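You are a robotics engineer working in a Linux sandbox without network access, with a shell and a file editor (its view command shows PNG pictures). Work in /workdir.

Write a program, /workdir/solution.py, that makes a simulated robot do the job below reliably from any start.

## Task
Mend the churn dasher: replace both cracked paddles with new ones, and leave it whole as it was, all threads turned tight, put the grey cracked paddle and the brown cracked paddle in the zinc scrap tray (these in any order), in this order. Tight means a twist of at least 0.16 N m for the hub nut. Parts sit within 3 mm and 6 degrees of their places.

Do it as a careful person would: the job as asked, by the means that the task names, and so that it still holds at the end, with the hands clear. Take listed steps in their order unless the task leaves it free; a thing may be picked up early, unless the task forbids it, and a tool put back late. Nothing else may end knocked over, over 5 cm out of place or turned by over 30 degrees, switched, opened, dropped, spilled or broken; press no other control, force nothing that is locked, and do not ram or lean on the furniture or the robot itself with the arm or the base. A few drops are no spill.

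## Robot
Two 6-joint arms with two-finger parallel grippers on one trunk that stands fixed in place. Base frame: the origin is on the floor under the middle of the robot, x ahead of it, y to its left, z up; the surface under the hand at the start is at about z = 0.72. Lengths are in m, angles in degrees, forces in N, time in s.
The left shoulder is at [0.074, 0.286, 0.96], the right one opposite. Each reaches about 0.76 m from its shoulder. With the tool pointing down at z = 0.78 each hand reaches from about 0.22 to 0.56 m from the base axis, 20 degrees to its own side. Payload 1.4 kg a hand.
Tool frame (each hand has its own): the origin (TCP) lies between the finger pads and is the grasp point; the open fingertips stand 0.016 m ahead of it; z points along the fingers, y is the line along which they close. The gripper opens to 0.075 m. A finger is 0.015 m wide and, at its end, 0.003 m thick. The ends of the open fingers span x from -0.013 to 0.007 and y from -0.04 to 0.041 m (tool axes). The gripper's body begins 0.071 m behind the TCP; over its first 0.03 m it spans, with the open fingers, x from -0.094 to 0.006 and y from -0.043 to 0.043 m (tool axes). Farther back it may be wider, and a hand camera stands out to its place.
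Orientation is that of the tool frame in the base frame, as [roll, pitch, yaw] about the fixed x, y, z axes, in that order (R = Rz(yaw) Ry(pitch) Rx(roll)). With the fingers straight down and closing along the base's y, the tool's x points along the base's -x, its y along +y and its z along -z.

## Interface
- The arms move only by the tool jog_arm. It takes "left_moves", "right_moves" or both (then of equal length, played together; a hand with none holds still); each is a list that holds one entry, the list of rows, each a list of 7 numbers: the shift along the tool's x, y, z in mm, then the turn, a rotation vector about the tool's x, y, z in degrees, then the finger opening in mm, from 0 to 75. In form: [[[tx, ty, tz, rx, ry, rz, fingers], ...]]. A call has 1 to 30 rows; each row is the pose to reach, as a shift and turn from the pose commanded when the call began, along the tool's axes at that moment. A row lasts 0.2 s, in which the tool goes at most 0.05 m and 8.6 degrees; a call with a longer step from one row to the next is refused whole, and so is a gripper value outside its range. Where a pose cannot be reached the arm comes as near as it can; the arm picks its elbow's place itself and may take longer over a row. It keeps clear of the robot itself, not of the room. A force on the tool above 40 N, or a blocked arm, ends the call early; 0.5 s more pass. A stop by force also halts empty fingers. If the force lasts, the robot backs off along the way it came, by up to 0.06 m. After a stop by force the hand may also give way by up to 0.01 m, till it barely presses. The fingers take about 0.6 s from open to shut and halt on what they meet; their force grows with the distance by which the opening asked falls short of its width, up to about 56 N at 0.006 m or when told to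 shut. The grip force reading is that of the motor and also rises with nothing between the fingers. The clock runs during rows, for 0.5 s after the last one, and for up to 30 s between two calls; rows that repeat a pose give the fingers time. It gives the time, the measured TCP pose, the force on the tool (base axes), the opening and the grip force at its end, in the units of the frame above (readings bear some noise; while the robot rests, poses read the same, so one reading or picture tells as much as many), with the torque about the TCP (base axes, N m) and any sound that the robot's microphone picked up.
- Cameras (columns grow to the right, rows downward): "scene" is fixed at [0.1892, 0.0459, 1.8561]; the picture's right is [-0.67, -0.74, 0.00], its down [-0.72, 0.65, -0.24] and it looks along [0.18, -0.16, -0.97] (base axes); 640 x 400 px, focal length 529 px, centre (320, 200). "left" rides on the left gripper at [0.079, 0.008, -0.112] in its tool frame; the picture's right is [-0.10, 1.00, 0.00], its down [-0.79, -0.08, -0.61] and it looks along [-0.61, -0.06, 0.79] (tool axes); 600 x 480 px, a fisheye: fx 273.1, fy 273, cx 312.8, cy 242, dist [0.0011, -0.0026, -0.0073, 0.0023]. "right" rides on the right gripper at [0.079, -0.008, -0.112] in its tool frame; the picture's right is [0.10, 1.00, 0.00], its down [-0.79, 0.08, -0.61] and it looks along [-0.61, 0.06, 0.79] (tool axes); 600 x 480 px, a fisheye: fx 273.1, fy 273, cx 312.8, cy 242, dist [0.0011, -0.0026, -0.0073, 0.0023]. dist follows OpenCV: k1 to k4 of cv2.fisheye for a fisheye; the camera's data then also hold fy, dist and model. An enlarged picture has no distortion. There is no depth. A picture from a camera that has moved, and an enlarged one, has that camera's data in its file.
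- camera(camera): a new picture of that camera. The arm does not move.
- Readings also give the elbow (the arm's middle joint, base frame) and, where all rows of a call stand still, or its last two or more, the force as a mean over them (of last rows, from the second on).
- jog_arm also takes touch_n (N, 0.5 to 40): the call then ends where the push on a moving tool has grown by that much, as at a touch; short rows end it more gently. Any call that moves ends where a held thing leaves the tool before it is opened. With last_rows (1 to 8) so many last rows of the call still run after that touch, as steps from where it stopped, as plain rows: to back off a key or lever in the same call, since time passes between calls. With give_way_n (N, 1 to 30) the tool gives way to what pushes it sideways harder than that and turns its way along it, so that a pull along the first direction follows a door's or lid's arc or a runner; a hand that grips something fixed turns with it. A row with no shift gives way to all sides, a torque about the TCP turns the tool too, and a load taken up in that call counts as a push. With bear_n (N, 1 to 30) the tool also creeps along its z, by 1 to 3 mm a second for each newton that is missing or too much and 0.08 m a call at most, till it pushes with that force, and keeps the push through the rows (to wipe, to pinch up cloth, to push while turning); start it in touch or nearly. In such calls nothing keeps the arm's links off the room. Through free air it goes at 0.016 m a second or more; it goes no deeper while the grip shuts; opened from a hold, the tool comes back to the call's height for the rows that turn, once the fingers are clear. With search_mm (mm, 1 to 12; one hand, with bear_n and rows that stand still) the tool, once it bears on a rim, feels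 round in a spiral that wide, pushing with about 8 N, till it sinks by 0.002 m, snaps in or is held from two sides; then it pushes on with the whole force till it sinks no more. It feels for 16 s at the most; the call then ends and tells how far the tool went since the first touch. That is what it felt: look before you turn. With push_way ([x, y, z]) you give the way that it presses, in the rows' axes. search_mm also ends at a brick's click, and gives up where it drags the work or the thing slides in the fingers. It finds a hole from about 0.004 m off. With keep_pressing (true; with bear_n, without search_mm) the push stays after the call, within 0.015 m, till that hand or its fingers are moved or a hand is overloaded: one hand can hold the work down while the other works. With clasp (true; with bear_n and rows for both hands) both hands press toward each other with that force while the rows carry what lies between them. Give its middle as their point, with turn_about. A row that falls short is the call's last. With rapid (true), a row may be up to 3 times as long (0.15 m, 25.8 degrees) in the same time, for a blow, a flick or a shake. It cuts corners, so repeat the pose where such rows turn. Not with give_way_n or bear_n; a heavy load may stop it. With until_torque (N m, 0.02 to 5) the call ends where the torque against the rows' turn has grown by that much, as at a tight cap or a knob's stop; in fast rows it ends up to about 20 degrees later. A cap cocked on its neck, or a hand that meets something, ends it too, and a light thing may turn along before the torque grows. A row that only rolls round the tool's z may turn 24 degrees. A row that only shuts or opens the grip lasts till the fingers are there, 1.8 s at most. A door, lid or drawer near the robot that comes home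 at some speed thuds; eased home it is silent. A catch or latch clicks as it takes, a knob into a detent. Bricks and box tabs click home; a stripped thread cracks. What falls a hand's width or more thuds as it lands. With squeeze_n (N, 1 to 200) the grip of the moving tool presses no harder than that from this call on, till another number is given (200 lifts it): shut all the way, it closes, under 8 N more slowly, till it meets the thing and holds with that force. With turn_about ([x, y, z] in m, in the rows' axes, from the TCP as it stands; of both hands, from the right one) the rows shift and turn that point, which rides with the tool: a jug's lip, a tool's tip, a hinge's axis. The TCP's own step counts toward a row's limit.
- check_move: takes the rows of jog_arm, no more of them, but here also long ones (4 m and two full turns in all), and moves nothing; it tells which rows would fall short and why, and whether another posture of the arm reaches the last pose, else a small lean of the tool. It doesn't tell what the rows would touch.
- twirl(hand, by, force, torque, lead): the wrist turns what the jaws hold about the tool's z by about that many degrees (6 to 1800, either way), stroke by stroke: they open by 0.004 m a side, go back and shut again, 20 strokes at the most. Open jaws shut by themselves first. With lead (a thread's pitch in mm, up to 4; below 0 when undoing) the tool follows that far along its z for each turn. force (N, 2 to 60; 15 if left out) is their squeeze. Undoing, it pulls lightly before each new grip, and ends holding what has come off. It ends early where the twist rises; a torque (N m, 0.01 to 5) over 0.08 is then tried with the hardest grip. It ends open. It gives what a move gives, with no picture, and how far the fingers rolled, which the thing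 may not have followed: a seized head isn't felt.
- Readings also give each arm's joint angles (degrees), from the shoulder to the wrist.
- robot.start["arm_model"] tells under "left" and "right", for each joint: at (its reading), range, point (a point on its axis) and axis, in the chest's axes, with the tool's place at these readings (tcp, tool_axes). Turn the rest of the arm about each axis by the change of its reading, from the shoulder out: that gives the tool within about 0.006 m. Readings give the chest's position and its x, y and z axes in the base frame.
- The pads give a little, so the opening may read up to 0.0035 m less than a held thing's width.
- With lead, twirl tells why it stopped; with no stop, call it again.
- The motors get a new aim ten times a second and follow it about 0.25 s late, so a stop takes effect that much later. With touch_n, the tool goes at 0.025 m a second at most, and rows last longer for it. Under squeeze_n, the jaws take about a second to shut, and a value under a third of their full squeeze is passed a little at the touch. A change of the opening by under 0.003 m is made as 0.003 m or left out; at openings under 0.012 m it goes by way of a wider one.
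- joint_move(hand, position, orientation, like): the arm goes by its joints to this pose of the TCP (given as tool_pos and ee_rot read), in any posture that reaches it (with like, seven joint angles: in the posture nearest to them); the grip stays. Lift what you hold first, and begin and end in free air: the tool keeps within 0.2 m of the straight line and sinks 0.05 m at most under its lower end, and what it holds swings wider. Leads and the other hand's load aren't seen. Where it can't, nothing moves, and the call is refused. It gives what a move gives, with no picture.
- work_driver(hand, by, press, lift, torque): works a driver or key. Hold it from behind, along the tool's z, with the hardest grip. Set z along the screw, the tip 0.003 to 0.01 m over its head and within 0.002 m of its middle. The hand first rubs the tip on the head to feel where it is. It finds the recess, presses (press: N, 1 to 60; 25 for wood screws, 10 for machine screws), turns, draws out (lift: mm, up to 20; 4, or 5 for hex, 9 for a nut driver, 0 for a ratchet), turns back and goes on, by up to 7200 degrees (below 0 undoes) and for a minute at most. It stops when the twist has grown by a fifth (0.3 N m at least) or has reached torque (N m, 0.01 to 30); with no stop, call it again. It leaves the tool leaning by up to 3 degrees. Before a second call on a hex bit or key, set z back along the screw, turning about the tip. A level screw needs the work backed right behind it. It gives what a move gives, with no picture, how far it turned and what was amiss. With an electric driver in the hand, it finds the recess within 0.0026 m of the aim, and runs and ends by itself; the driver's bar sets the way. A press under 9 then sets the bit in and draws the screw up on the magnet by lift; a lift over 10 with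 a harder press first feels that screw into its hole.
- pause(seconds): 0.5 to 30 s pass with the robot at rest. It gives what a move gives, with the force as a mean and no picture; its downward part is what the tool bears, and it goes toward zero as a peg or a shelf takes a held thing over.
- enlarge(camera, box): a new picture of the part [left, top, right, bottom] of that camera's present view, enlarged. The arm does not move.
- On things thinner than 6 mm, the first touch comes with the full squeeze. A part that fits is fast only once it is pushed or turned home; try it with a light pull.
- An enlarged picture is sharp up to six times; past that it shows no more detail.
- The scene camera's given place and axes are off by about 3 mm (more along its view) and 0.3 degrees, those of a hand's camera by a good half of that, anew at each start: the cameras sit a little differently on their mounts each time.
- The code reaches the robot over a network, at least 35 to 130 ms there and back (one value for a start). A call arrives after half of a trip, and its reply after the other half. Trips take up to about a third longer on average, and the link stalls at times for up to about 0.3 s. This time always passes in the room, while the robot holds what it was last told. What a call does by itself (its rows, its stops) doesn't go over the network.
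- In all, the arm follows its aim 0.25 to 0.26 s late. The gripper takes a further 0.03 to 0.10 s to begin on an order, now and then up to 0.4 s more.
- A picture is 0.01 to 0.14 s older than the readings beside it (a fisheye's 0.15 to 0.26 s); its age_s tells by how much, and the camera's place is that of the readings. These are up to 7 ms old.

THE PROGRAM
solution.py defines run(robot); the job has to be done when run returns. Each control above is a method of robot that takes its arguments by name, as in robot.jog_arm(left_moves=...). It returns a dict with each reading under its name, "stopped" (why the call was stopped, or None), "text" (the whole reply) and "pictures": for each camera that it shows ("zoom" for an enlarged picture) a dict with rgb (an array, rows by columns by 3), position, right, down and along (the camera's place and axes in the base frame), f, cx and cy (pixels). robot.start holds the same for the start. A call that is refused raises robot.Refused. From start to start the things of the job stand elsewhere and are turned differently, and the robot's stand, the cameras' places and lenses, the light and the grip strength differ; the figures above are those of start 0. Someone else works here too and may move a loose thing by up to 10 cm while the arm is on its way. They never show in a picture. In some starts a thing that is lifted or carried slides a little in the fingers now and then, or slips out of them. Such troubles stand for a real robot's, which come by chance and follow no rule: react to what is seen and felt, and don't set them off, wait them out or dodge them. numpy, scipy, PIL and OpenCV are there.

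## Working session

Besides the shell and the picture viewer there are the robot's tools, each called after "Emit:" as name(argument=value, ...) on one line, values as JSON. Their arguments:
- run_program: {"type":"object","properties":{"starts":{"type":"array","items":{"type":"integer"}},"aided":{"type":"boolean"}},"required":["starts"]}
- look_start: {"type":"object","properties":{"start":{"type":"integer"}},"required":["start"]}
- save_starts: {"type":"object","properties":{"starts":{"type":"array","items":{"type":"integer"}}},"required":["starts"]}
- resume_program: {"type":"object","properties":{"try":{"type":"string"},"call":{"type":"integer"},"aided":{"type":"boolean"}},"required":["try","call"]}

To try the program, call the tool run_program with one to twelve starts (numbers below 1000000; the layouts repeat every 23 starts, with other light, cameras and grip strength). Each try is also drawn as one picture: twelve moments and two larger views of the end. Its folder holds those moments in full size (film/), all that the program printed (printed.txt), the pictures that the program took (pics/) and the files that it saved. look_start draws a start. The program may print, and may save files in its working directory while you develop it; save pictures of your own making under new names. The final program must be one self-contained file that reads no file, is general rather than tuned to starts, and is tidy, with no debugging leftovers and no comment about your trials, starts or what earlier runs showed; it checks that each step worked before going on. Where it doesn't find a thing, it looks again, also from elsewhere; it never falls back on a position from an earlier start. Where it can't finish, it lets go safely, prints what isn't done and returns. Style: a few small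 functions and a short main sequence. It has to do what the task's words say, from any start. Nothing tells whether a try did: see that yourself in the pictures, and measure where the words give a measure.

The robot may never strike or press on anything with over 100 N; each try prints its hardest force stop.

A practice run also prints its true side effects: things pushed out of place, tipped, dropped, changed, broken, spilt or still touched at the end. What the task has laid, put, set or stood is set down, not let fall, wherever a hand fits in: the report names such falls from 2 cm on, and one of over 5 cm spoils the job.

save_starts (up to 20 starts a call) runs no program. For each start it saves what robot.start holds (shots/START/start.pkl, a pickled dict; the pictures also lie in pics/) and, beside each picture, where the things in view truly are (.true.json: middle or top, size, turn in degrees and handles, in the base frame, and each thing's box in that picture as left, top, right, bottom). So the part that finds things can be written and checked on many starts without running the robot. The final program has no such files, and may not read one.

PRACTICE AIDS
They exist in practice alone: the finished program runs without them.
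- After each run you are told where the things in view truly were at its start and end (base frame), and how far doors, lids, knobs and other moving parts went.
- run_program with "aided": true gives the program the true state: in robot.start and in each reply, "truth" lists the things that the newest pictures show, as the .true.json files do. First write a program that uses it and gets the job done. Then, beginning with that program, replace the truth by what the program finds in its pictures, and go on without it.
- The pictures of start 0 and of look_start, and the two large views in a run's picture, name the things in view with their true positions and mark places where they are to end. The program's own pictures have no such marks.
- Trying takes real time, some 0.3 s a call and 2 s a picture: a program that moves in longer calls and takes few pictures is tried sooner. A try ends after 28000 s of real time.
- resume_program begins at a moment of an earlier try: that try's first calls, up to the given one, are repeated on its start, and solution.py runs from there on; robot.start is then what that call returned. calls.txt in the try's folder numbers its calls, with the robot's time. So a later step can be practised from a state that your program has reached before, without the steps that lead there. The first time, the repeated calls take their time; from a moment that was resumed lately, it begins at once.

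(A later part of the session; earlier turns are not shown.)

```bash
cd /workdir; ls; ls dev; wc -l dev/p*.py dev/mock.py dev/dbg.py; cat dev/p1_geo.py
```

```text
__pycache__
dev
pics
runs
shots
solution.py
start0
v
ba.py
build.sh
ck.py
dbg.py
dev.txt
e1.py
e2.py
e3.py
e4.py
e5.py
e6.py
e7.py
embed.py
items.pkl
items2.pkl
kin.py
ld.py
lib0.py
mock.py
mont.py
old
p1_geo.py
p2_vis.py
p3_arm.py
p4_job.py
p5_do.py
t1.py
t2.py
t3.py
t4.py
t5.py
t6.py
t7.py
t8.py
t9.py
vis0.py
x0.py
  249 dev/p1_geo.py
  140 dev/p2_vis.py
  192 dev/p3_arm.py
  163 dev/p4_job.py
  392 dev/p5_do.py
   74 dev/mock.py
   25 dev/dbg.py
 1235 total
"""Mends the churn dasher, then lays the cracked paddles in the scrap tray.

Things are found by fitting their edges to the pictures, and each look through a
hand's camera also refines that arm's calibration. A part that no single grasp can
take to its goal is set down on the table on the way and grasped anew.
Lengths are in m, angles in degrees, and a pose is a 4 x 4 matrix.
"""
from collections import namedtuple
from itertools import product

import cv2
import numpy as np
from numpy.linalg import inv, norm, solve
from scipy.spatial import ConvexHull
from scipy.spatial.transform import Rotation

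TABLE = 0.72
HUB_TOP, STUD_TOP = 0.1343, 0.150
NUT_HEIGHT, NUT_FLANGE, NUT_PITCH, THREAD = 0.024, 0.0065, 0.00125, 0.008
UP = np.array([0.0, 0.0, 1.0])


class Trouble(Exception):
    """A step did not work."""


# ---------------------------------------------------------------- poses

def shift(x=0.0, y=0.0, z=0.0):
    point = np.stack(np.broadcast_arrays(x, y, z), -1)
    pose = np.zeros(point.shape[:-1] + (4, 4)) + np.eye(4)
    pose[..., :3, 3] = point
    return pose


def turn(axis, degrees):
    i, j = {"x": (1, 2), "y": (2, 0), "z": (0, 1)}[axis]
    cos, sin = np.cos(np.radians(degrees)), np.sin(np.radians(degrees))
    pose = np.zeros(np.shape(degrees) + (4, 4)) + np.eye(4)
    pose[..., i, i], pose[..., i, j], pose[..., j, i], pose[..., j, j] = cos, -sin, sin, cos
    return pose


def to_pose(vector):
    """The pose for a shift and a rotation vector (radians)."""
    pose = np.eye(4)
    pose[:3, :3], pose[:3, 3] = cv2.Rodrigues(np.array(vector[3:], float))[0], vector[:3]
    return pose


def to_vector(pose):
    return np.concatenate([pose[..., :3, 3], Rotation.from_matrix(pose[..., :3, :3]).as_rotvec()], -1)


def moved(pose, points):
    return points @ np.swapaxes(pose[..., :3, :3], -1, -2) + pose[..., None, :3, 3]


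def apart(a, b):
    """The distance and the angle between two poses."""
    gap = inv(a) @ b
    cos = (np.trace(gap, axis1=-2, axis2=-1) - 2) / 2
    return norm(gap[..., :3, 3], axis=-1), np.degrees(np.arccos(cos.clip(-1, 1)))


def alike(a, b, distance, angle):
    gaps = apart(a, b)
    return (gaps[0] < distance) & (gaps[1] < angle)


def spread(shifts, degrees):
    """A pose's covariance from its deviations along and about each axis."""
    return np.diag(np.r_[np.ones(3) * shifts, np.ones(3) * np.radians(degrees)] ** 2)


def adjoint(pose):
    """Takes a small motion given in the frame `pose` to the parent frame."""
    axes = pose[:3, :3]
    return np.block([[axes, np.cross(pose[:3, 3], axes.T).T], [np.zeros((3, 3)), axes]])


def seen_from(frame, covariance):
    return adjoint(frame) @ covariance @ adjoint(frame).T


def grid(xs, ys, yaws, stances=(np.eye(4),)):
    """Each stance at each place and heading."""
    x, y, yaw = np.meshgrid(xs, ys, yaws)
    return ((shift(x, y) @ turn("z", yaw)).reshape(-1, 1, 4, 4) @ stances).reshape(-1, 4, 4)


def hand_pose(point, yaw, lean):
    """Fingers down, camera toward `yaw`, the wrist leaning to the camera's side."""
    return shift(*point) @ turn("z", yaw) @ turn("x", 180) @ turn("y", -lean)


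# ---------------------------------------------------------------- shapes

# marks: rows of a point on an edge, the edge's direction and its two faces' normals
# smooth: marks that show only on the outline; solids: convex bodies that hide marks
Shape = namedtuple("Shape", "marks smooth solids")


def solid(corners):
    planes = np.unique(ConvexHull(corners).equations.round(6), axis=0)
    return Shape(np.zeros((0, 4, 3)), np.zeros(0, bool), [planes])


def block(outline, bottom, top):
    return solid([(x, y, z) for x, y in outline[::1 + len(outline) // 20] for z in (bottom, top)])


def edges(outline, bottom, top, which="top bottom sides", round_=False, pace=0.004):
    """Marks along the edges of an upright prism."""
    outline = np.c_[outline, np.zeros(len(outline))]
    sides = np.roll(outline, -1, 0) - outline
    normals = np.cross(sides, UP) / norm(sides, axis=1)[:, None]
    marks, smooth = [], []
    for k, (corner, side, normal) in enumerate(zip(outline, sides, normals)):
        lines = {"top": (corner + top * UP, side, UP),
                 "bottom": (corner + bottom * UP, side, -UP),
                 "sides": (corner + bottom * UP, (top - bottom) * UP, normals[k - 1])}
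        for name in which.split():
            start, line, other = lines[name]
            count = max(1, round(norm(line) / min(pace, pace if round_ else norm(line) / 5)))
            marks += [(start + line * (i + 1) / (count + 1), line / norm(line), normal, other)
                      for i in range(count)]
            smooth += [round_ and name == "sides"] * count
    return Shape(np.array(marks), np.array(smooth), [])


def prism(outline, bottom, top, *args, **options):
    return join(edges(outline, bottom, top, *args, **options), block(outline, bottom, top))


def ring(radius, count=12):
    """The edge of a hole in a face that looks up."""
    points = np.c_[circle(1, count), np.zeros(count)]
    marks = [(radius * point, np.cross(UP, point), UP, UP) for point in points]
    return Shape(np.array(marks), np.zeros(count, bool), [])


def circle(radius, count):
    angles = np.arange(count) * 2 * np.pi / count
    return radius * np.c_[np.cos(angles), np.sin(angles)]


def strip(x0, x1, width):
    return [(x0, -width / 2), (x1, -width / 2), (x1, width / 2), (x0, width / 2)]


def mirrored(half):
    return [(x, -y) for x, y in half] + half[::-1]


def rounded(length, width, radius):
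    centres = np.array(strip(radius - length / 2, length / 2 - radius, width - 2 * radius))
    arc = circle(radius, 12)
    return [centres[k] + arc[(6 + 3 * k + i) % 12] for k in range(4) for i in range(4)]


def put(pose, shape):
    marks = shape.marks @ pose[:3, :3].T
    marks[:, 0] += pose[:3, 3]
    return Shape(marks, shape.smooth, [planes @ inv(pose) for planes in shape.solids])


def join(*shapes):
    return Shape(np.concatenate([shape.marks for shape in shapes]),
                 np.concatenate([shape.smooth for shape in shapes]),
                 [planes for shape in shapes for planes in shape.solids])


def blank(shape):
    """The shape as something that only hides other things."""
    return Shape(shape.marks[:0], shape.smooth[:0], shape.solids)


# ---------------------------------------------------------------- the things of the job

# boxes: poses and half sizes of what a hand must keep clear of
# stances: how it rests on the table; twins: turns that leave it looking the same
Kind = namedtuple("Kind", "shape boxes stances twins grasps", defaults=[()])
Grasp = namedtuple("Grasp", "pose opening width cost")

TONGUE = [(-0.0312, 0.0058), (-0.0267, 0.0058), (-0.0267, 0.003), (-0.0161, 0.003)]
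BLADE = strip(-0.0161, 0.0325, 0.009)
SLOT = [(0.026, 0.005), (0.0202, 0.005), (0.0202, 0.0082), (0.012, 0.0082)]
BODY = [np.linalg.matrix_power([[0, -1], [1, 0]], k) @ corner
        for k in range(4) for corner in [(0.026, -0.026)] + mirrored(SLOT)]


def nut_grasp(lean):
    return hand_pose((0, 0, 0.019), 0, lean) @ shift(z=-0.007)


# A paddle's frame is at its middle, with its T-shaped tongue toward -x.
PADDLE = Kind(
    join(edges(mirrored(TONGUE + [(-0.0161, 0.0045), (0.0325, 0.0045)]), -0.045, 0.045, "top bottom"),
         prism(strip(-0.0325, -0.026, 0.015), -0.035, 0.035, "sides"),
         prism(BLADE, -0.045, 0.045, "sides"),
         block(strip(-0.0312, -0.0267, 0.0116), -0.045, 0.045),
         block(strip(-0.0267, -0.0161, 0.006), -0.045, 0.045),
         *[put(shift(0.0095, -side * 0.0045, z) @ turn("x", side * 90), ring(0.0078))
           for side in (-1, 1) for z in (-0.025, 0, 0.025)]),
    [(shift(), (0.0325, 0.0075, 0.045))],
    np.array([shift(z=0.045), *(shift(z=0.006) @ turn("x", [90, -90]) @ turn("z", [-3, 3]))]),
    turn("x", [0, 180]),
    [Grasp(hand_pose((0.004, 0, 0.031), yaw, lean), 36, 0.009, abs(lean - 20) / 80)
     for yaw in (0, 180) for lean in (0, 10, 20, 30, 40)]
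    + [Grasp(hand_pose((0, -0.006 * np.sign(yaw * lean), 0.012), yaw, lean) @ shift(z=-0.016),
             75, 0.065, 0.3) for yaw in (-90, 90) for lean in (-72, -62, 62, 72)])
NUT = Kind(
    join(prism(circle(0.027, 48), 0, NUT_FLANGE, round_=True),
         prism(circle(0.0157, 30), NUT_FLANGE, NUT_HEIGHT, round_=True),
         put(shift(z=NUT_HEIGHT), ring(0.0041)), put(turn("x", 180), ring(0.0041))),
    [(shift(z=NUT_HEIGHT / 2), (0.026, 0.026, NUT_HEIGHT / 2))],
    shift(z=[0]), turn("z", np.arange(0, 360, 15)),
    [Grasp(nut_grasp(lean), 60, 0.031, abs(lean - 18) / 40) for lean in (8, 18, 26)])
HUB = Kind(
    join(prism(rounded(0.109, 0.109, 0.004), 0, 0.018, round_=True, pace=0.008),
         prism(circle(0.0363, 40), 0.038, 0.044, "top", round_=True),
         prism(circle(0.004, 10), HUB_TOP, STUD_TOP, "sides", round_=True, pace=0.002),
         put(turn("z", 45), join(edges(BODY, 0, HUB_TOP, "top", round_=True, pace=0.002),
                                 prism(strip(-0.026, 0.026, 0.052), 0.044, HUB_TOP, "bottom sides")))),
    [(shift(z=0.01), (0.055, 0.055, 0.01)), (shift(z=0.075), (0.004, 0.004, 0.075)),
     (turn("z", 45) @ shift(z=HUB_TOP / 2), (0.026, 0.026, HUB_TOP / 2))],
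    shift(z=[0]), turn("z", [0, 90, 180, 270]))
REST = Kind(
    join(prism(strip(-0.0416, 0.0416, 0.128), 0, 0.011),
         *[put(shift(y=y + side), prism(strip(-0.0115, 0.0355, 0.0085), 0.011, 0.033, "top sides"))
           for y in (-0.03, 0.03) for side in (-0.0094, 0.0094)]),
    [(shift(z=0.006), (0.042, 0.065, 0.006)), (shift(0.012, 0, 0.017), (0.024, 0.044, 0.017))],
    shift(z=[0]), shift(z=[0]))
TRAY = Kind(
    join(edges(rounded(0.2, 0.15, 0.014), 0, 0.03, "top", round_=True, pace=0.006),
         edges(rounded(0.19, 0.14, 0.012), 0, 0.03, "bottom", round_=True, pace=0.006),
         block(rounded(0.186, 0.136, 0.012), 0, 0.004),
         *[put(wall, block(strip(-0.001, 0.001, length), 0, 0.029))
           for wall, length in [(shift(x), 0.13) for x in (-0.097, 0.097)]
           + [(shift(y=y) @ turn("z", 90), 0.18) for y in (-0.072, 0.072)]]),
    [(shift(x, 0, 0.015), (0.003, 0.075, 0.015)) for x in (-0.097, 0.097)]
    + [(shift(0, y, 0.015), (0.1, 0.003, 0.015)) for y in (-0.072, 0.072)],
    shift(z=[0]), turn("z", [0, 180]))

HUB_SLOTS = turn("z", [45, 135, 225, 315]) @ shift(0.0457, 0, 0.089)
REST_SLOTS = shift(-0.0005, [-0.03, 0.03], 0.0565)
NUT_SEAT = shift(z=HUB_TOP)
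TRAY_FLOOR = shift(z=0.004)
```

```bash
cd /workdir; cat dev/p2_vis.py; cat dev/p3_arm.py
```

```text
# ---------------------------------------------------------------- pictures

Fit = namedtuple("Fit", "pose score covariance")


def picture_pose(picture):
    pose = shift(*picture["position"])
    axes = np.c_[picture["right"], picture["down"], picture["along"]]
    pose[:3, :3] = Rotation.from_matrix(axes).as_matrix()
    return pose


def in_sight(shape, eye):
    """The marks of a shape that can be seen from `eye`, given in the shape's frame."""
    points = shape.marks[:, 0]
    facing = np.einsum("nkd,nd->nk", shape.marks[:, 2:], eye - points) > 0
    shown = np.where(shape.smooth, facing[:, 0] != facing[:, 1], facing.any(1))
    planes = np.concatenate(shape.solids)
    firsts = np.cumsum([0] + [len(s) for s in shape.solids[:-1]])
    near = points[shown] @ planes[:, :3].T + planes[:, 3] + 2e-4
    fall = near - (planes[:, :3] @ eye + planes[:, 3] + 2e-4)
    crossing = near / np.where(np.abs(fall) < 1e-12, -1e-12, fall)
    enters = np.maximum.reduceat(np.where(fall > 1e-12, crossing, 0), firsts, axis=1)
    leaves = np.minimum.reduceat(np.where(fall > 1e-12, 1, crossing), firsts, axis=1)
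    return shape.marks[shown][(enters.clip(0) >= leaves.clip(None, 1)).all(1)]


class View:
    """A picture without distortion, its camera's pose and what hides things in it."""

    def __init__(self, picture, pose, cover=None):
        self.rgb, self.pose, self.cover = picture["rgb"], pose, cover
        self.focal, self.centre = picture["f"], np.array([picture["cx"], picture["cy"]]) - 0.5
        self.size = np.array(self.rgb.shape[1::-1])
        self.image = cv2.GaussianBlur(np.log(self.rgb.astype(np.float32) + 12), (0, 0), 0.8)
        self.maps = {}

    def pixels(self, points):
        return points[:, :2] / points[:, 2:].clip(0.01) * self.focal + self.centre

    def marks(self, shape, pose):
        if self.cover:
            shape = join(shape, put(inv(pose), self.cover))
        return in_sight(shape, (inv(pose) @ self.pose)[:3, 3])

    def project(self, marks, pose, border=4):
        """The marks in the camera's frame, their pixels and the edges' normals there."""
        seen = inv(self.pose) @ pose
        points = moved(seen, marks[:, 0])
        pixels = self.pixels(points)
        along = self.pixels(points + 1e-3 * marks[:, 1] @ seen[:3, :3].T) - pixels
        length = norm(along, axis=1) + 1e-9
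        keep = ((pixels > border) & (pixels < self.size - 1 - border)).all(1)
        keep &= (points[:, 2] > 0.02) & (length * points[:, 2] > 2.5e-4 * self.focal)
        return points[keep], pixels[keep], (along[:, ::-1] * (1, -1) / length[:, None])[keep]

    def edges(self, pixels, normals, reach):
        """How far along each normal the picture's edge lies, and how clear it is."""
        step = max(1.0, reach / 3)
        count = int(3 * reach / step) + 4
        across = np.arange(-count, count + 1) * step
        along = normals[:, ::-1] * (1, -1)
        grid = (pixels[:, None, None] + normals[:, None, None] * across[:, None, None]
                + along[:, None, None] * np.arange(-3, 4)[:, None]).astype(np.float32)
        colours = cv2.remap(self.image, grid.reshape(len(pixels), -1, 2), None, cv2.INTER_LINEAR,
                            borderMode=cv2.BORDER_REPLICATE).reshape(*grid.shape[:3], 3).mean(2)
        change = norm(colours[:, 2:] - colours[:, :-2], axis=2)
        before, here, after = change[:, :-2], change[:, 1:-1], change[:, 2:]
        peak = (here >= before) & (here > after)
        bend = np.where(peak, before - 2 * here + after, -1)
        offsets = across[2:-2] + step * 0.5 * (before - after) / bend
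        grain = 0.04 + 1.5 * np.percentile(change, 30, axis=1)[:, None]
        weights = peak * here ** 2 / (here ** 2 + grain ** 2) * np.exp(-0.5 * (offsets / reach) ** 2)
        total = weights.sum(1)
        return (weights * offsets).sum(1) / (total + 1e-9), total / (total + 0.3), weights.max(1)

    def fit(self, shape, pose, prior, reaches=(8, 6, 4, 3, 2, 2, 1.5, 1.2, 1, 1)):
        """Draws the shape's pose onto the picture's edges; `prior` is its covariance."""
        start, stiffness = inv(pose), inv(prior)
        for k, reach in enumerate(reaches):
            if k % 4 == 0:
                marks = self.marks(shape, pose)
            points, pixels, normals = self.project(marks, pose)
            if len(points) < 20:
                return Fit(pose, 0.0, prior)
            offsets, weights, clear = self.edges(pixels, normals, reach)
            slope = np.c_[normals, -(normals * points[:, :2]).sum(1) / points[:, 2]]
            slope *= self.focal / points[:, 2:]
            jacobian = np.c_[slope, np.cross(points, slope)] @ adjoint(inv(self.pose) @ pose)
            weighted = jacobian.T * weights / (5 * reach ** 2)
            information = weighted @ jacobian + stiffness
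            pull = weighted @ offsets - stiffness @ to_vector(start @ pose)
            pose = pose @ to_pose(solve(information, pull))
        return Fit(pose, clear.sum() / (len(clear) + 10), inv(information))

    def edge_maps(self, cell):
        """Coarse maps of edge strength for twelve directions."""
        if cell not in self.maps:
            smooth = cv2.GaussianBlur(self.image, (0, 0), 0.45 * cell)
            dx, dy = cv2.Scharr(smooth, -1, 1, 0) / 16, cv2.Scharr(smooth, -1, 0, 1) / 16
            xx, yy, xy = (dx * dx).sum(2), (dy * dy).sum(2), (dx * dy).sum(2)
            strength = np.sqrt(np.hypot(xx - yy, 2 * xy))
            strength /= strength + 0.03 + cv2.blur(strength, (8 * cell, 8 * cell))
            angle = np.arctan2(2 * xy, xx - yy)
            maps = [cv2.GaussianBlur(strength * np.cos(angle - k * np.pi / 6).clip(0) ** 2,
                                     (0, 0), 0.6 * cell)[::cell, ::cell] for k in range(12)]
            self.maps[cell] = np.pad(maps - np.mean(maps, 0), ((0, 0), (60, 60), (60, 60)))
        return self.maps[cell]

    def slide(self, shape, pose, reach, cell):
        """Slides a thing over the table, within reach, to where its outline matches best."""
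        points, pixels, normals = self.project(self.marks(shape, pose), pose, -10 * cell)
        if len(points) < 20:
            return -1.0, pose
        middle, maps = points.mean(0), self.edge_maps(cell)
        span = min(48, int(reach * self.focal / middle[2] / cell) + 1)
        windows = np.lib.stride_tricks.sliding_window_view(maps, (2 * span + 1,) * 2, (1, 2))
        way = np.round(np.arctan2(normals[:, 1], normals[:, 0]) * 12 / np.pi).astype(int) % 12
        left, top = (np.round(pixels / cell).astype(int) + 60 - span).T
        match = windows[way, top, left].sum(0) / (len(points) + 10)
        best = np.unravel_index(match.argmax(), match.shape)
        offset = (np.array(best[::-1]) - span) * cell * middle[2] / self.focal
        old, new = np.array([middle, middle + (*offset, 0)]) @ self.pose[:3, :3].T
        return (match[best], shift(*new * old[2] / new[2] - old) @ pose) if new[2] < 0 else (-1.0, pose)

    def search(self, shape, poses, reach, keep):
        """The likeliest poses of a thing, each at the height of one of these and near it."""
        step = 1 + len(shape.marks) // 400
        shape = Shape(shape.marks[::step], shape.smooth[::step], shape.solids)
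        distance = norm(poses[:, :3, 3].mean(0) - self.pose[:3, 3])
        cell = int(np.clip(0.0025 * self.focal / distance, 2, 6))
        for count in (4 * keep, keep):
            found, poses = [self.slide(shape, pose, reach, cell) for pose in poses], []
            for _, pose in sorted(found, key=lambda entry: -entry[0]):
                if len(poses) < count and not any(alike(pose, other, 0.006, 8) for other in poses):
                    poses.append(pose)
            reach = min(reach, 0.025)
        return poses


# ---------------------------------------------------------------- arms

UPPER_ARM, FOREARM, WRIST, TOOL = 0.264, 0.2522, 0.0741, np.array([0.044, 0.0, 0.166])
LIMITS = np.array([(-140, 140), (-88, 118), (14, 161), (-74, 102), (-88, 88), (-118, 118)])
# balls (x, y, z, radius) that stand for a finger, and for the rest of the hand
FINGER_BALLS = np.array([(x, thickness / 2, z, thickness / 2) for z, back, thickness in [
    (0.004, -0.008, 0.004), (-0.014, -0.02, 0.007), (-0.034, -0.04, 0.014), (-0.058, -0.075, 0.02)]
    for x in (0.005 - thickness / 2, back)])
HAND_BALLS = np.array(
    [(x, y, -0.076, 0.006) for x in (-0.09, -0.044, 0.002) for y in (-0.04, 0.04)]
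    + [(-0.044, 0, -0.12, 0.055), (-0.044, 0, -0.175, 0.05), (-0.044, 0, -0.24, 0.055),
       (0.035, 0, -0.13, 0.018), (0.082, 0, -0.12, 0.03)])
FINGER = solid([(0.007, -0.0005, 0.017), (-0.003, -0.0005, 0.017), (0.007, 0.004, 0.017),
                (0.008, -0.0005, -0.07), (0.008, 0.02, -0.06), (-0.08, 0, -0.07), (-0.08, 0.012, -0.07)])
PLAY = spread(0.0007, 0.2)
Sight = namedtuple("Sight", "anchor joints seen covariance")


def hand_balls(opening):
    finger = FINGER_BALLS + (0, opening / 2000, 0, 0)
    return np.r_[finger, finger * (1, -1, 1, 1), HAND_BALLS]


class Dropped(Trouble):
    """What a hand held has left it."""


class Arm:
    """One arm. Its poses and joint angles are true ones: readings corrected by the calibration."""

    def __init__(self, robot, side, state):
        self.robot, self.side, self.state = robot, side, state
        self.sign = 1 if side == "left" else -1
        self.shoulder = np.array([0.06, 0.3 * self.sign, 0.96])
        self.lens = robot.start["pictures"][side]
        self.given_mount = inv(self.read()) @ picture_pose(self.lens)
        self.offsets, self.mount, self.sights = np.zeros(6), self.given_mount, []
        self.home = hand_pose((0.24, 0.5 * self.sign, 0.98), 180 + 30 * self.sign, 0)
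        self.command, self.lag, self.opening, self.holds = self.read(), np.zeros(6), 75, None

    def reading(self, name):
        return np.array(self.state[f"{self.side}_{name}"], float)

    def read(self):
        pose = shift(*self.reading("tool_pos"))
        pose[:3, :3] = Rotation.from_euler("xyz", self.reading("ee_rot"), degrees=True).as_matrix()
        return pose

    @property
    def joints(self):
        return self.inverse(self.read()) + self.offsets

    @property
    def pose(self):
        return self.forward(self.joints)

    def forward(self, joints):
        yaw, shoulder, elbow, wrist, side, roll = np.moveaxis(joints, -1, 0)
        return (shift(*self.shoulder) @ turn("z", yaw) @ shift(0.02) @ turn("y", shoulder)
                @ shift(z=UPPER_ARM) @ turn("y", elbow) @ shift(z=FOREARM) @ turn("y", wrist)
                @ shift(z=WRIST) @ turn("x", side) @ turn("z", roll) @ shift(*TOOL))

    def inverse(self, pose):
        x, y, z = np.moveaxis(pose[..., :3, 3] - pose[..., :3, :3] @ TOOL - self.shoulder, -1, 0)
        yaw = np.arctan2(y, x)
        axes = turn("z", -np.degrees(yaw)) @ pose
        pitch = np.arctan2(axes[..., 0, 2], axes[..., 2, 2]) % (2 * np.pi)
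        out, up = np.hypot(x, y) - 0.02 - WRIST * np.sin(pitch), z - WRIST * np.cos(pitch)
        cos = (out ** 2 + up ** 2 - UPPER_ARM ** 2 - FOREARM ** 2) / (2 * UPPER_ARM * FOREARM)
        elbow = np.arccos(cos.clip(-1, 1))
        shoulder = np.arctan2(out, up) - np.arctan2(FOREARM * np.sin(elbow), UPPER_ARM + FOREARM * cos)
        return np.degrees(np.stack([
            yaw, shoulder, elbow, pitch - shoulder - elbow, -np.arcsin(axes[..., 1, 2].clip(-1, 1)),
            np.arctan2(axes[..., 1, 0], axes[..., 1, 1])], -1))

    def margin(self, pose):
        """How far the joints stay from their limits; below 0 the pose is out of reach."""
        low, high = LIMITS[:, 0] + self.offsets.clip(0), LIMITS[:, 1] + self.offsets.clip(None, 0)
        joints = self.inverse(pose)
        return np.minimum(joints - low, high - joints).min(-1)

    def jacobian(self, joints):
        """The tool's motion in its own frame for each joint's turn, in radians."""
        return to_vector(inv(self.forward(joints)) @ self.forward(joints + np.degrees(1e-4) * np.eye(6))).T / 1e-4

    def calibrate(self, anchor, seen, covariance):
        """Refits the joints' offsets and the camera's mount to all sights of things on the table."""
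        self.sights.append(Sight(anchor, self.joints - self.offsets, seen, covariance))
        anchors = list(dict.fromkeys(id(sight.anchor) for sight in self.sights))
        deviations = np.r_[np.radians([1, 1.5, 1.5, 3, 3, 4]), [0.0015] * 3, np.radians([0.25] * 3),
                           [0.05, 0.05, 0.3] * len(anchors)]
        tip = np.zeros((3, len(deviations)))
        tip[:, :6] = self.jacobian(self.sights[0].joints)[:3] / 0.003
        stiffness, values = np.diag(deviations ** -2.0) + tip.T @ tip, np.zeros(len(deviations))
        for _ in range(3):
            information, pull = stiffness.copy(), -stiffness @ values
            for sight in self.sights:
                joints = sight.joints + np.degrees(values[:6])
                in_tool = self.given_mount @ to_pose(values[6:12]) @ sight.seen
                first = 12 + 3 * anchors.index(id(sight.anchor))
                x, y, yaw = values[first:first + 3]
                slopes = np.zeros((6, len(values)))
                slopes[:, :6] = adjoint(inv(in_tool)) @ self.jacobian(joints)
                slopes[:, 6:12] = adjoint(inv(sight.seen))
                slopes[[0, 1, 5], range(first, first + 3)] = -1
                gap = inv(self.forward(joints) @ in_tool) @ sight.anchor @ to_pose((x, y, 0, 0, 0, yaw))
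                weighted = slopes.T @ inv(sight.covariance + seen_from(inv(in_tool), PLAY))
                information, pull = information + weighted @ slopes, pull + weighted @ to_vector(gap)
            values = values + solve(information, pull)
        self.offsets, self.mount = np.degrees(values[:6]), self.given_mount @ to_pose(values[6:12])

    def view(self, points, cover):
        """An enlarged picture from the hand's camera that shows these points."""
        pose = self.pose @ self.mount
        rays = moved(inv(pose), points)
        off_axis = norm(rays[:, :2], axis=1)[:, None] + 1e-9
        angles = np.arctan2(off_axis, rays[:, 2:]).clip(0, 0.8)
        pixels = rays[:, :2] / off_axis * angles * self.lens["f"] + (self.lens["cx"], self.lens["cy"])
        middle, half = (pixels.min(0) + pixels.max(0)) / 2, np.ptp(pixels, axis=0).max() / 2 + 12
        size = self.lens["rgb"].shape[1::-1]
        box = [int(v) for v in np.r_[np.clip(middle - half, 0, size), np.clip(middle + half, 0, size)]]
        picture = self.robot.enlarge(camera=self.side, box=box)["pictures"]["zoom"]
        finger = put(shift(y=self.reading("opening") / 2), FINGER)
        fingers = join(finger, put(np.diag([1.0, -1, 1, 1]), finger))
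        return View(picture, pose, join(put(self.pose, fingers), *cover))

    def play(self, aims, opening=None, **options):
        """Commands these poses, a row each; tells why the call stopped early, if it did."""
        if opening is not None:
            self.opening = opening
        for first in range(0, len(aims), 30):
            steps = to_vector(inv(self.command) @ aims[first:first + 30]) * np.repeat([1e3, 180 / np.pi], 3)
            rows = [step + [self.opening] for step in steps.tolist()]
            self.state.update(self.robot.jog_arm(**{f"{self.side}_moves": [rows]}, **options))
            stopped = self.state["stopped"]
            self.command = self.read() if stopped else aims[first + len(rows) - 1]
            if self.holds and self.reading("opening") < self.holds - 0.004:
                self.holds = None
                raise Dropped(f"a part slipped out of the {self.side} hand")
            if stopped:
                return stopped
        return None

    def follow(self, joints, opening=None, **options):
        """Runs through these joint angles, a row each."""
        return self.play(self.forward(joints - self.offsets + self.lag), opening, **options)

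    def push(self, pose, speed=0.06, **options):
        """Aims straight at a pose, whatever the hand bears against."""
        if self.margin(pose) < -2:
            raise Trouble(f"the {self.side} arm cannot reach {pose[:3, 3].round(3)}")
        goal = self.forward(self.inverse(pose) - self.offsets + self.lag)
        distance, angle = apart(self.command, goal)
        count = int(max(distance / (0.2 * speed), angle / 6)) + 1
        step = to_vector(inv(self.command) @ goal) / count
        return self.play(np.array([self.command @ to_pose(step * (k + 1)) for k in range(count)]), **options)

    def move(self, pose, speed=0.06, within=0.002, tries=3):
        """Goes straight to a pose and makes up for the joints' lag."""
        for _ in range(tries):
            self.lag = self.inverse(self.command) - self.inverse(self.read())
            if self.push(pose, speed):
                raise Trouble(f"the {self.side} hand met something")
            if alike(self.pose, pose, within, 1000 * within):
                return

    def swing(self, path, opening=None):
        """Runs along a finely sampled path of joint angles, easing in and out."""
        self.lag = np.zeros(6)
        poses = self.forward(path)
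        distances, angles = apart(poses[:-1], poses[1:])
        rows = np.maximum(np.maximum(distances / 0.04, angles / 13), abs(np.diff(path, axis=0)).max(1) / 15)
        along = np.r_[0, np.cumsum(rows + 1e-6)]
        parts = np.linspace(0, 1, int(1.3 * along[-1]) + 3)[1:]
        parts = (parts - 0.3 * np.sin(2 * np.pi * parts) / (2 * np.pi)) * along[-1]
        joints = np.transpose([np.interp(parts, along, column) for column in path.T])
        if self.follow(joints, opening, rapid=True):
            raise Trouble(f"the {self.side} arm was stopped: {self.state['stopped']}")

    def fingers(self, opening):
        """Sets the fingers and gives the opening that they reach."""
        self.holds = None
        self.play(self.command[None], opening)
        return self.reading("opening")

    def go_home(self):
        angles = Rotation.from_matrix(self.home[:3, :3]).as_euler("xyz", degrees=True)
        self.state.update(self.robot.joint_move(
            hand=self.side, position=self.home[:3, 3].tolist(), orientation=angles.tolist()))
        self.command = self.read() if self.state["stopped"] else self.home
```

```bash
cd /workdir; cat dev/p4_job.py
```

```text
# ---------------------------------------------------------------- the bench

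BACK = shift(z=-0.05)
SURE = 0.33


class Thing:
    """Something of a kind. Its place is relative to its base: another thing, a hand or None."""

    def __init__(self, name, kind, place=None, base=None):
        self.name, self.kind, self.place, self.base = name, kind, place, base
        self.anchor, self.lost = None, place is None

    @property
    def pose(self):
        return self.base.pose @ self.place if self.base else self.place

    def attach(self, base, pose):
        self.base, self.place, self.lost = base, inv(base.pose) @ pose if base else pose, False

    def points(self):
        """Points on its first box, in its own frame."""
        pose, half = self.kind.boxes[0]
        return moved(pose, np.array(list(product((-1, 0, 1), repeat=3))) * half)


def level(kind, pose):
    """The nearest pose in which a thing of this kind rests on the table."""
    stance = kind.stances[np.argmax(kind.stances[:, 2, :3] @ pose[2, :3])]
    axes = pose @ inv(stance)
    return shift(*pose[:2, 3], TABLE) @ turn("z", np.degrees(np.arctan2(axes[1, 0], axes[0, 0]))) @ stance


class Bench:
    """What stands on the table, and how to see it and to move among it."""

    def __init__(self, robot):
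        self.robot, state = robot, dict(robot.start)
        self.arms = [Arm(robot, side, state) for side in ("right", "left")]
        self.hub, self.rest = Thing("dasher", HUB), Thing("paddle rest", REST)
        self.tray, self.nut = Thing("scrap tray", TRAY), Thing("hub nut", NUT, NUT_SEAT, self.hub)
        self.fitted = [Thing("paddle", PADDLE, slot, self.hub) for slot in HUB_SLOTS]
        self.new = [Thing("new paddle", PADDLE, slot, self.rest) for slot in REST_SLOTS]
        self.things = [self.hub, self.rest, self.tray, self.nut, *self.fitted, *self.new]

    def parts(self, base):
        return [thing for thing in self.things if thing.base is base and not thing.lost]

    def others(self, *skip):
        return [thing for thing in self.things if thing not in skip and thing.base not in skip
                and not thing.lost and not getattr(thing.base, "lost", False)]

    def shape(self, thing):
        return join(thing.kind.shape, *[put(part.place, part.kind.shape) for part in self.parts(thing)])

    def cover(self, thing):
        return [put(other.pose, blank(other.kind.shape)) for other in self.others(thing)]

    def clearance(self, poses, balls, obstacles, table=True):
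        """How far these balls stay from the obstacles and the robot's stand, for each pose."""
        points = moved(poses, balls[:, :3]).astype(np.float32)
        gaps = np.minimum(points[..., 2] - TABLE if table else 1, points[..., 0] - 0.13)
        for thing in obstacles:
            for pose, half in thing.kind.boxes:
                local = abs(moved(inv(thing.pose @ pose).astype(np.float32), points))
                outside = np.maximum(local[..., 0] - half[0], local[..., 1] - half[1])
                gaps = np.minimum(gaps, np.maximum(outside, local[..., 2] - half[2]))
        return (gaps - balls[:, 3]).min(-1)

    def balls(self, arm, opening):
        held = [np.c_[moved(part.place, part.points()), np.zeros(27)] for part in self.parts(arm)]
        return np.concatenate([hand_balls(opening), *held])

    def travel(self, arm, pose, opening=None):
        """Takes a hand to a pose on the lowest arc that keeps clear, with the other arm out of the way."""
        for other in self.arms:
            if other is not arm and pose is not arm.home and not alike(other.pose, other.home, 0.04, 20):
                self.travel(other, other.home)
        if arm.margin(pose) < 0:
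            raise Trouble(f"the {arm.side} arm cannot reach {pose[:3, 3].round(3)}")
        balls = self.balls(arm, max(opening or 0, 1000 * arm.reading("opening")))
        start, goal = arm.inverse(arm.command) + arm.offsets, arm.inverse(pose)
        parts = np.linspace(0, 1, 60)[:, None]
        lifts = np.arange(0, 45, 4)[:, None, None] * np.eye(6)[1]
        paths = start + (goal - start) * parts ** 2 * (3 - 2 * parts) - lifts * (1 - (2 * parts - 1) ** 4)
        gaps = self.clearance(arm.forward(paths), balls, self.others(arm))
        costs = ((1 - gaps / 0.035).clip(0) ** 3).sum(1) + 0.1 * np.arange(len(paths))
        arm.swing(paths[costs.argmin()], opening)

    def overlook(self, arm, point, side=0):
        """Brings a hand's camera over a point, turned by `side` from the arm's own direction."""
        x, y = arm.shoulder[:2] - point[:2]
        for back, lean in product((0, 0.05, 0.1, 0.2), (15, 25, 35, 50, 0)):
            pose = hand_pose(point, np.degrees(np.arctan2(y, x)) + side, lean) @ shift(z=-back)
            if arm.margin(pose) > 7 and self.clearance(pose, self.balls(arm, 75), self.others(arm)) > 0.025:
                return self.travel(arm, pose, None if arm.holds else 75)
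        raise Trouble(f"the {arm.side} hand cannot get a view of {point.round(3)}")

    def look(self, arm, thing, reach=0.02, turns=(-8, 0, 8)):
        """Finds a thing near where it is thought to be; gives the view, or None if it is not there."""
        shape, pose, middle = self.shape(thing), thing.pose, shift(*thing.pose[:3, 3])
        around = grid((-reach, reach), (-reach, reach), 0) @ pose
        view = arm.view(moved(around, shape.marks[::10, 0]).reshape(-1, 3), self.cover(thing))
        prior = seen_from(inv(pose) @ arm.pose, spread(0.0015, 0.7) if arm.sights else spread(0.004, 3.5))
        prior += seen_from(inv(pose) @ middle, spread((0.004, 0.004, 0.0005), (0.5, 0.5, 4)))
        starts = [pose] + view.search(shape, middle @ turn("z", turns) @ inv(middle) @ pose, reach, 4)
        fit = max((view.fit(shape, start, prior) for start in starts), key=lambda fit: fit.score)
        if fit.score < SURE:
            return None
        seen = inv(view.pose) @ fit.pose
        if thing in (self.hub, self.rest) and fit.score > SURE + 0.1:
            if thing.anchor is None or not alike(pose, fit.pose, 0.01, 5):
                thing.anchor = level(thing.kind, fit.pose)
            arm.calibrate(thing.anchor, seen, fit.covariance)
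        view.pose = arm.pose @ arm.mount
        thing.attach(thing.base, view.pose @ seen)
        return view

    def inspect(self, arm, part):
        """Measures how a held part lies between the fingers."""
        shape, hand = part.kind.shape, arm.pose
        view = arm.view(moved(part.pose, shape.marks[::5, 0]), [])
        prior = seen_from(inv(part.place), spread((0.003, 0.0007, 0.003), (1, 4, 1)))
        slides = [shift(z=-drop) @ hand @ turn("y", angle) @ part.place
                  for drop in (0, 0.005, 0.01) for angle in (0, -7, 7)]
        fits = [view.fit(shape, pose, prior, (16, 12, 8, 6, 4, 3, 2, 2, 1.5, 1.5)) for pose in slides]
        fit = max(fits, key=lambda fit: fit.score)
        if fit.score > fits[0].score + 0.01 or fits[0].score > 0.2:
            part.attach(arm, (fit if fit.score > fits[0].score + 0.01 else fits[0]).pose)

    def views(self, thing):
        """Ever more views of the table, with the places in each where a lost thing may be."""
        xs, ys = np.arange(0.25, 0.75, 0.11), np.arange(-0.55, 0.6, 0.11)
        if not thing.kind.grasps:
            for arm in self.arms:
                if not alike(arm.pose, arm.home, 0.04, 20):
                    self.travel(arm, arm.home)
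            picture = self.robot.camera(camera="scene")["pictures"]["scene"]
            yield View(picture, picture_pose(picture), join(*self.cover(thing), FINGER)), xs, ys
        last = thing.pose[:2, 3] if thing.place is not None else np.array([0.45, 0.0])
        spots = sorted(product((0.32, 0.52), (-0.4, -0.2, 0, 0.2, 0.4)), key=lambda spot: norm(spot - last))
        for (x, y), side in [(last, 0), (last, 50), (last, -50)] + [(spot, 0) for spot in spots]:
            arm = self.arms[int(y > 0)]
            self.overlook(arm, np.array([x, y, TABLE + 0.2]), side)
            xs, ys = np.add.outer((x, y), np.linspace(-0.16, 0.16, 5))
            yield arm.view(grid(xs, ys, 0)[:, :3, 3] + TABLE * UP, self.cover(thing)), xs, ys

    def find(self, thing):
        """Searches the table for a thing."""
        kind, shape = thing.kind, self.shape(thing)
        yaws = np.arange(0, 360 / (1 + sum(kind.twins[1:, 2, 2] > 0)), 10)
        for view, xs, ys in self.views(thing):
            poses = shift(z=TABLE) @ grid(xs, ys, yaws, kind.stances)
            starts = view.search(shape, poses, 0.55 * (xs[1] - xs[0]), 8)
            fits = [view.fit(shape, start, seen_from(inv(start) @ shift(*start[:3, 3]), spread(
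                (0.01, 0.01, 0.003), (1.5, 1.5, 8))), (4, 3, 2, 2, 1.5, 1, 1)) for start in starts]
            balls = np.c_[thing.points() * 0.7, np.zeros(27)]
            for fit in sorted(fits, key=lambda fit: -fit.score):
                if fit.score > SURE and self.clearance(fit.pose, balls, self.others(thing), False) > -0.002:
                    return thing.attach(None, level(kind, fit.pose))
        raise Trouble(f"the {thing.name} is nowhere to be seen")
```

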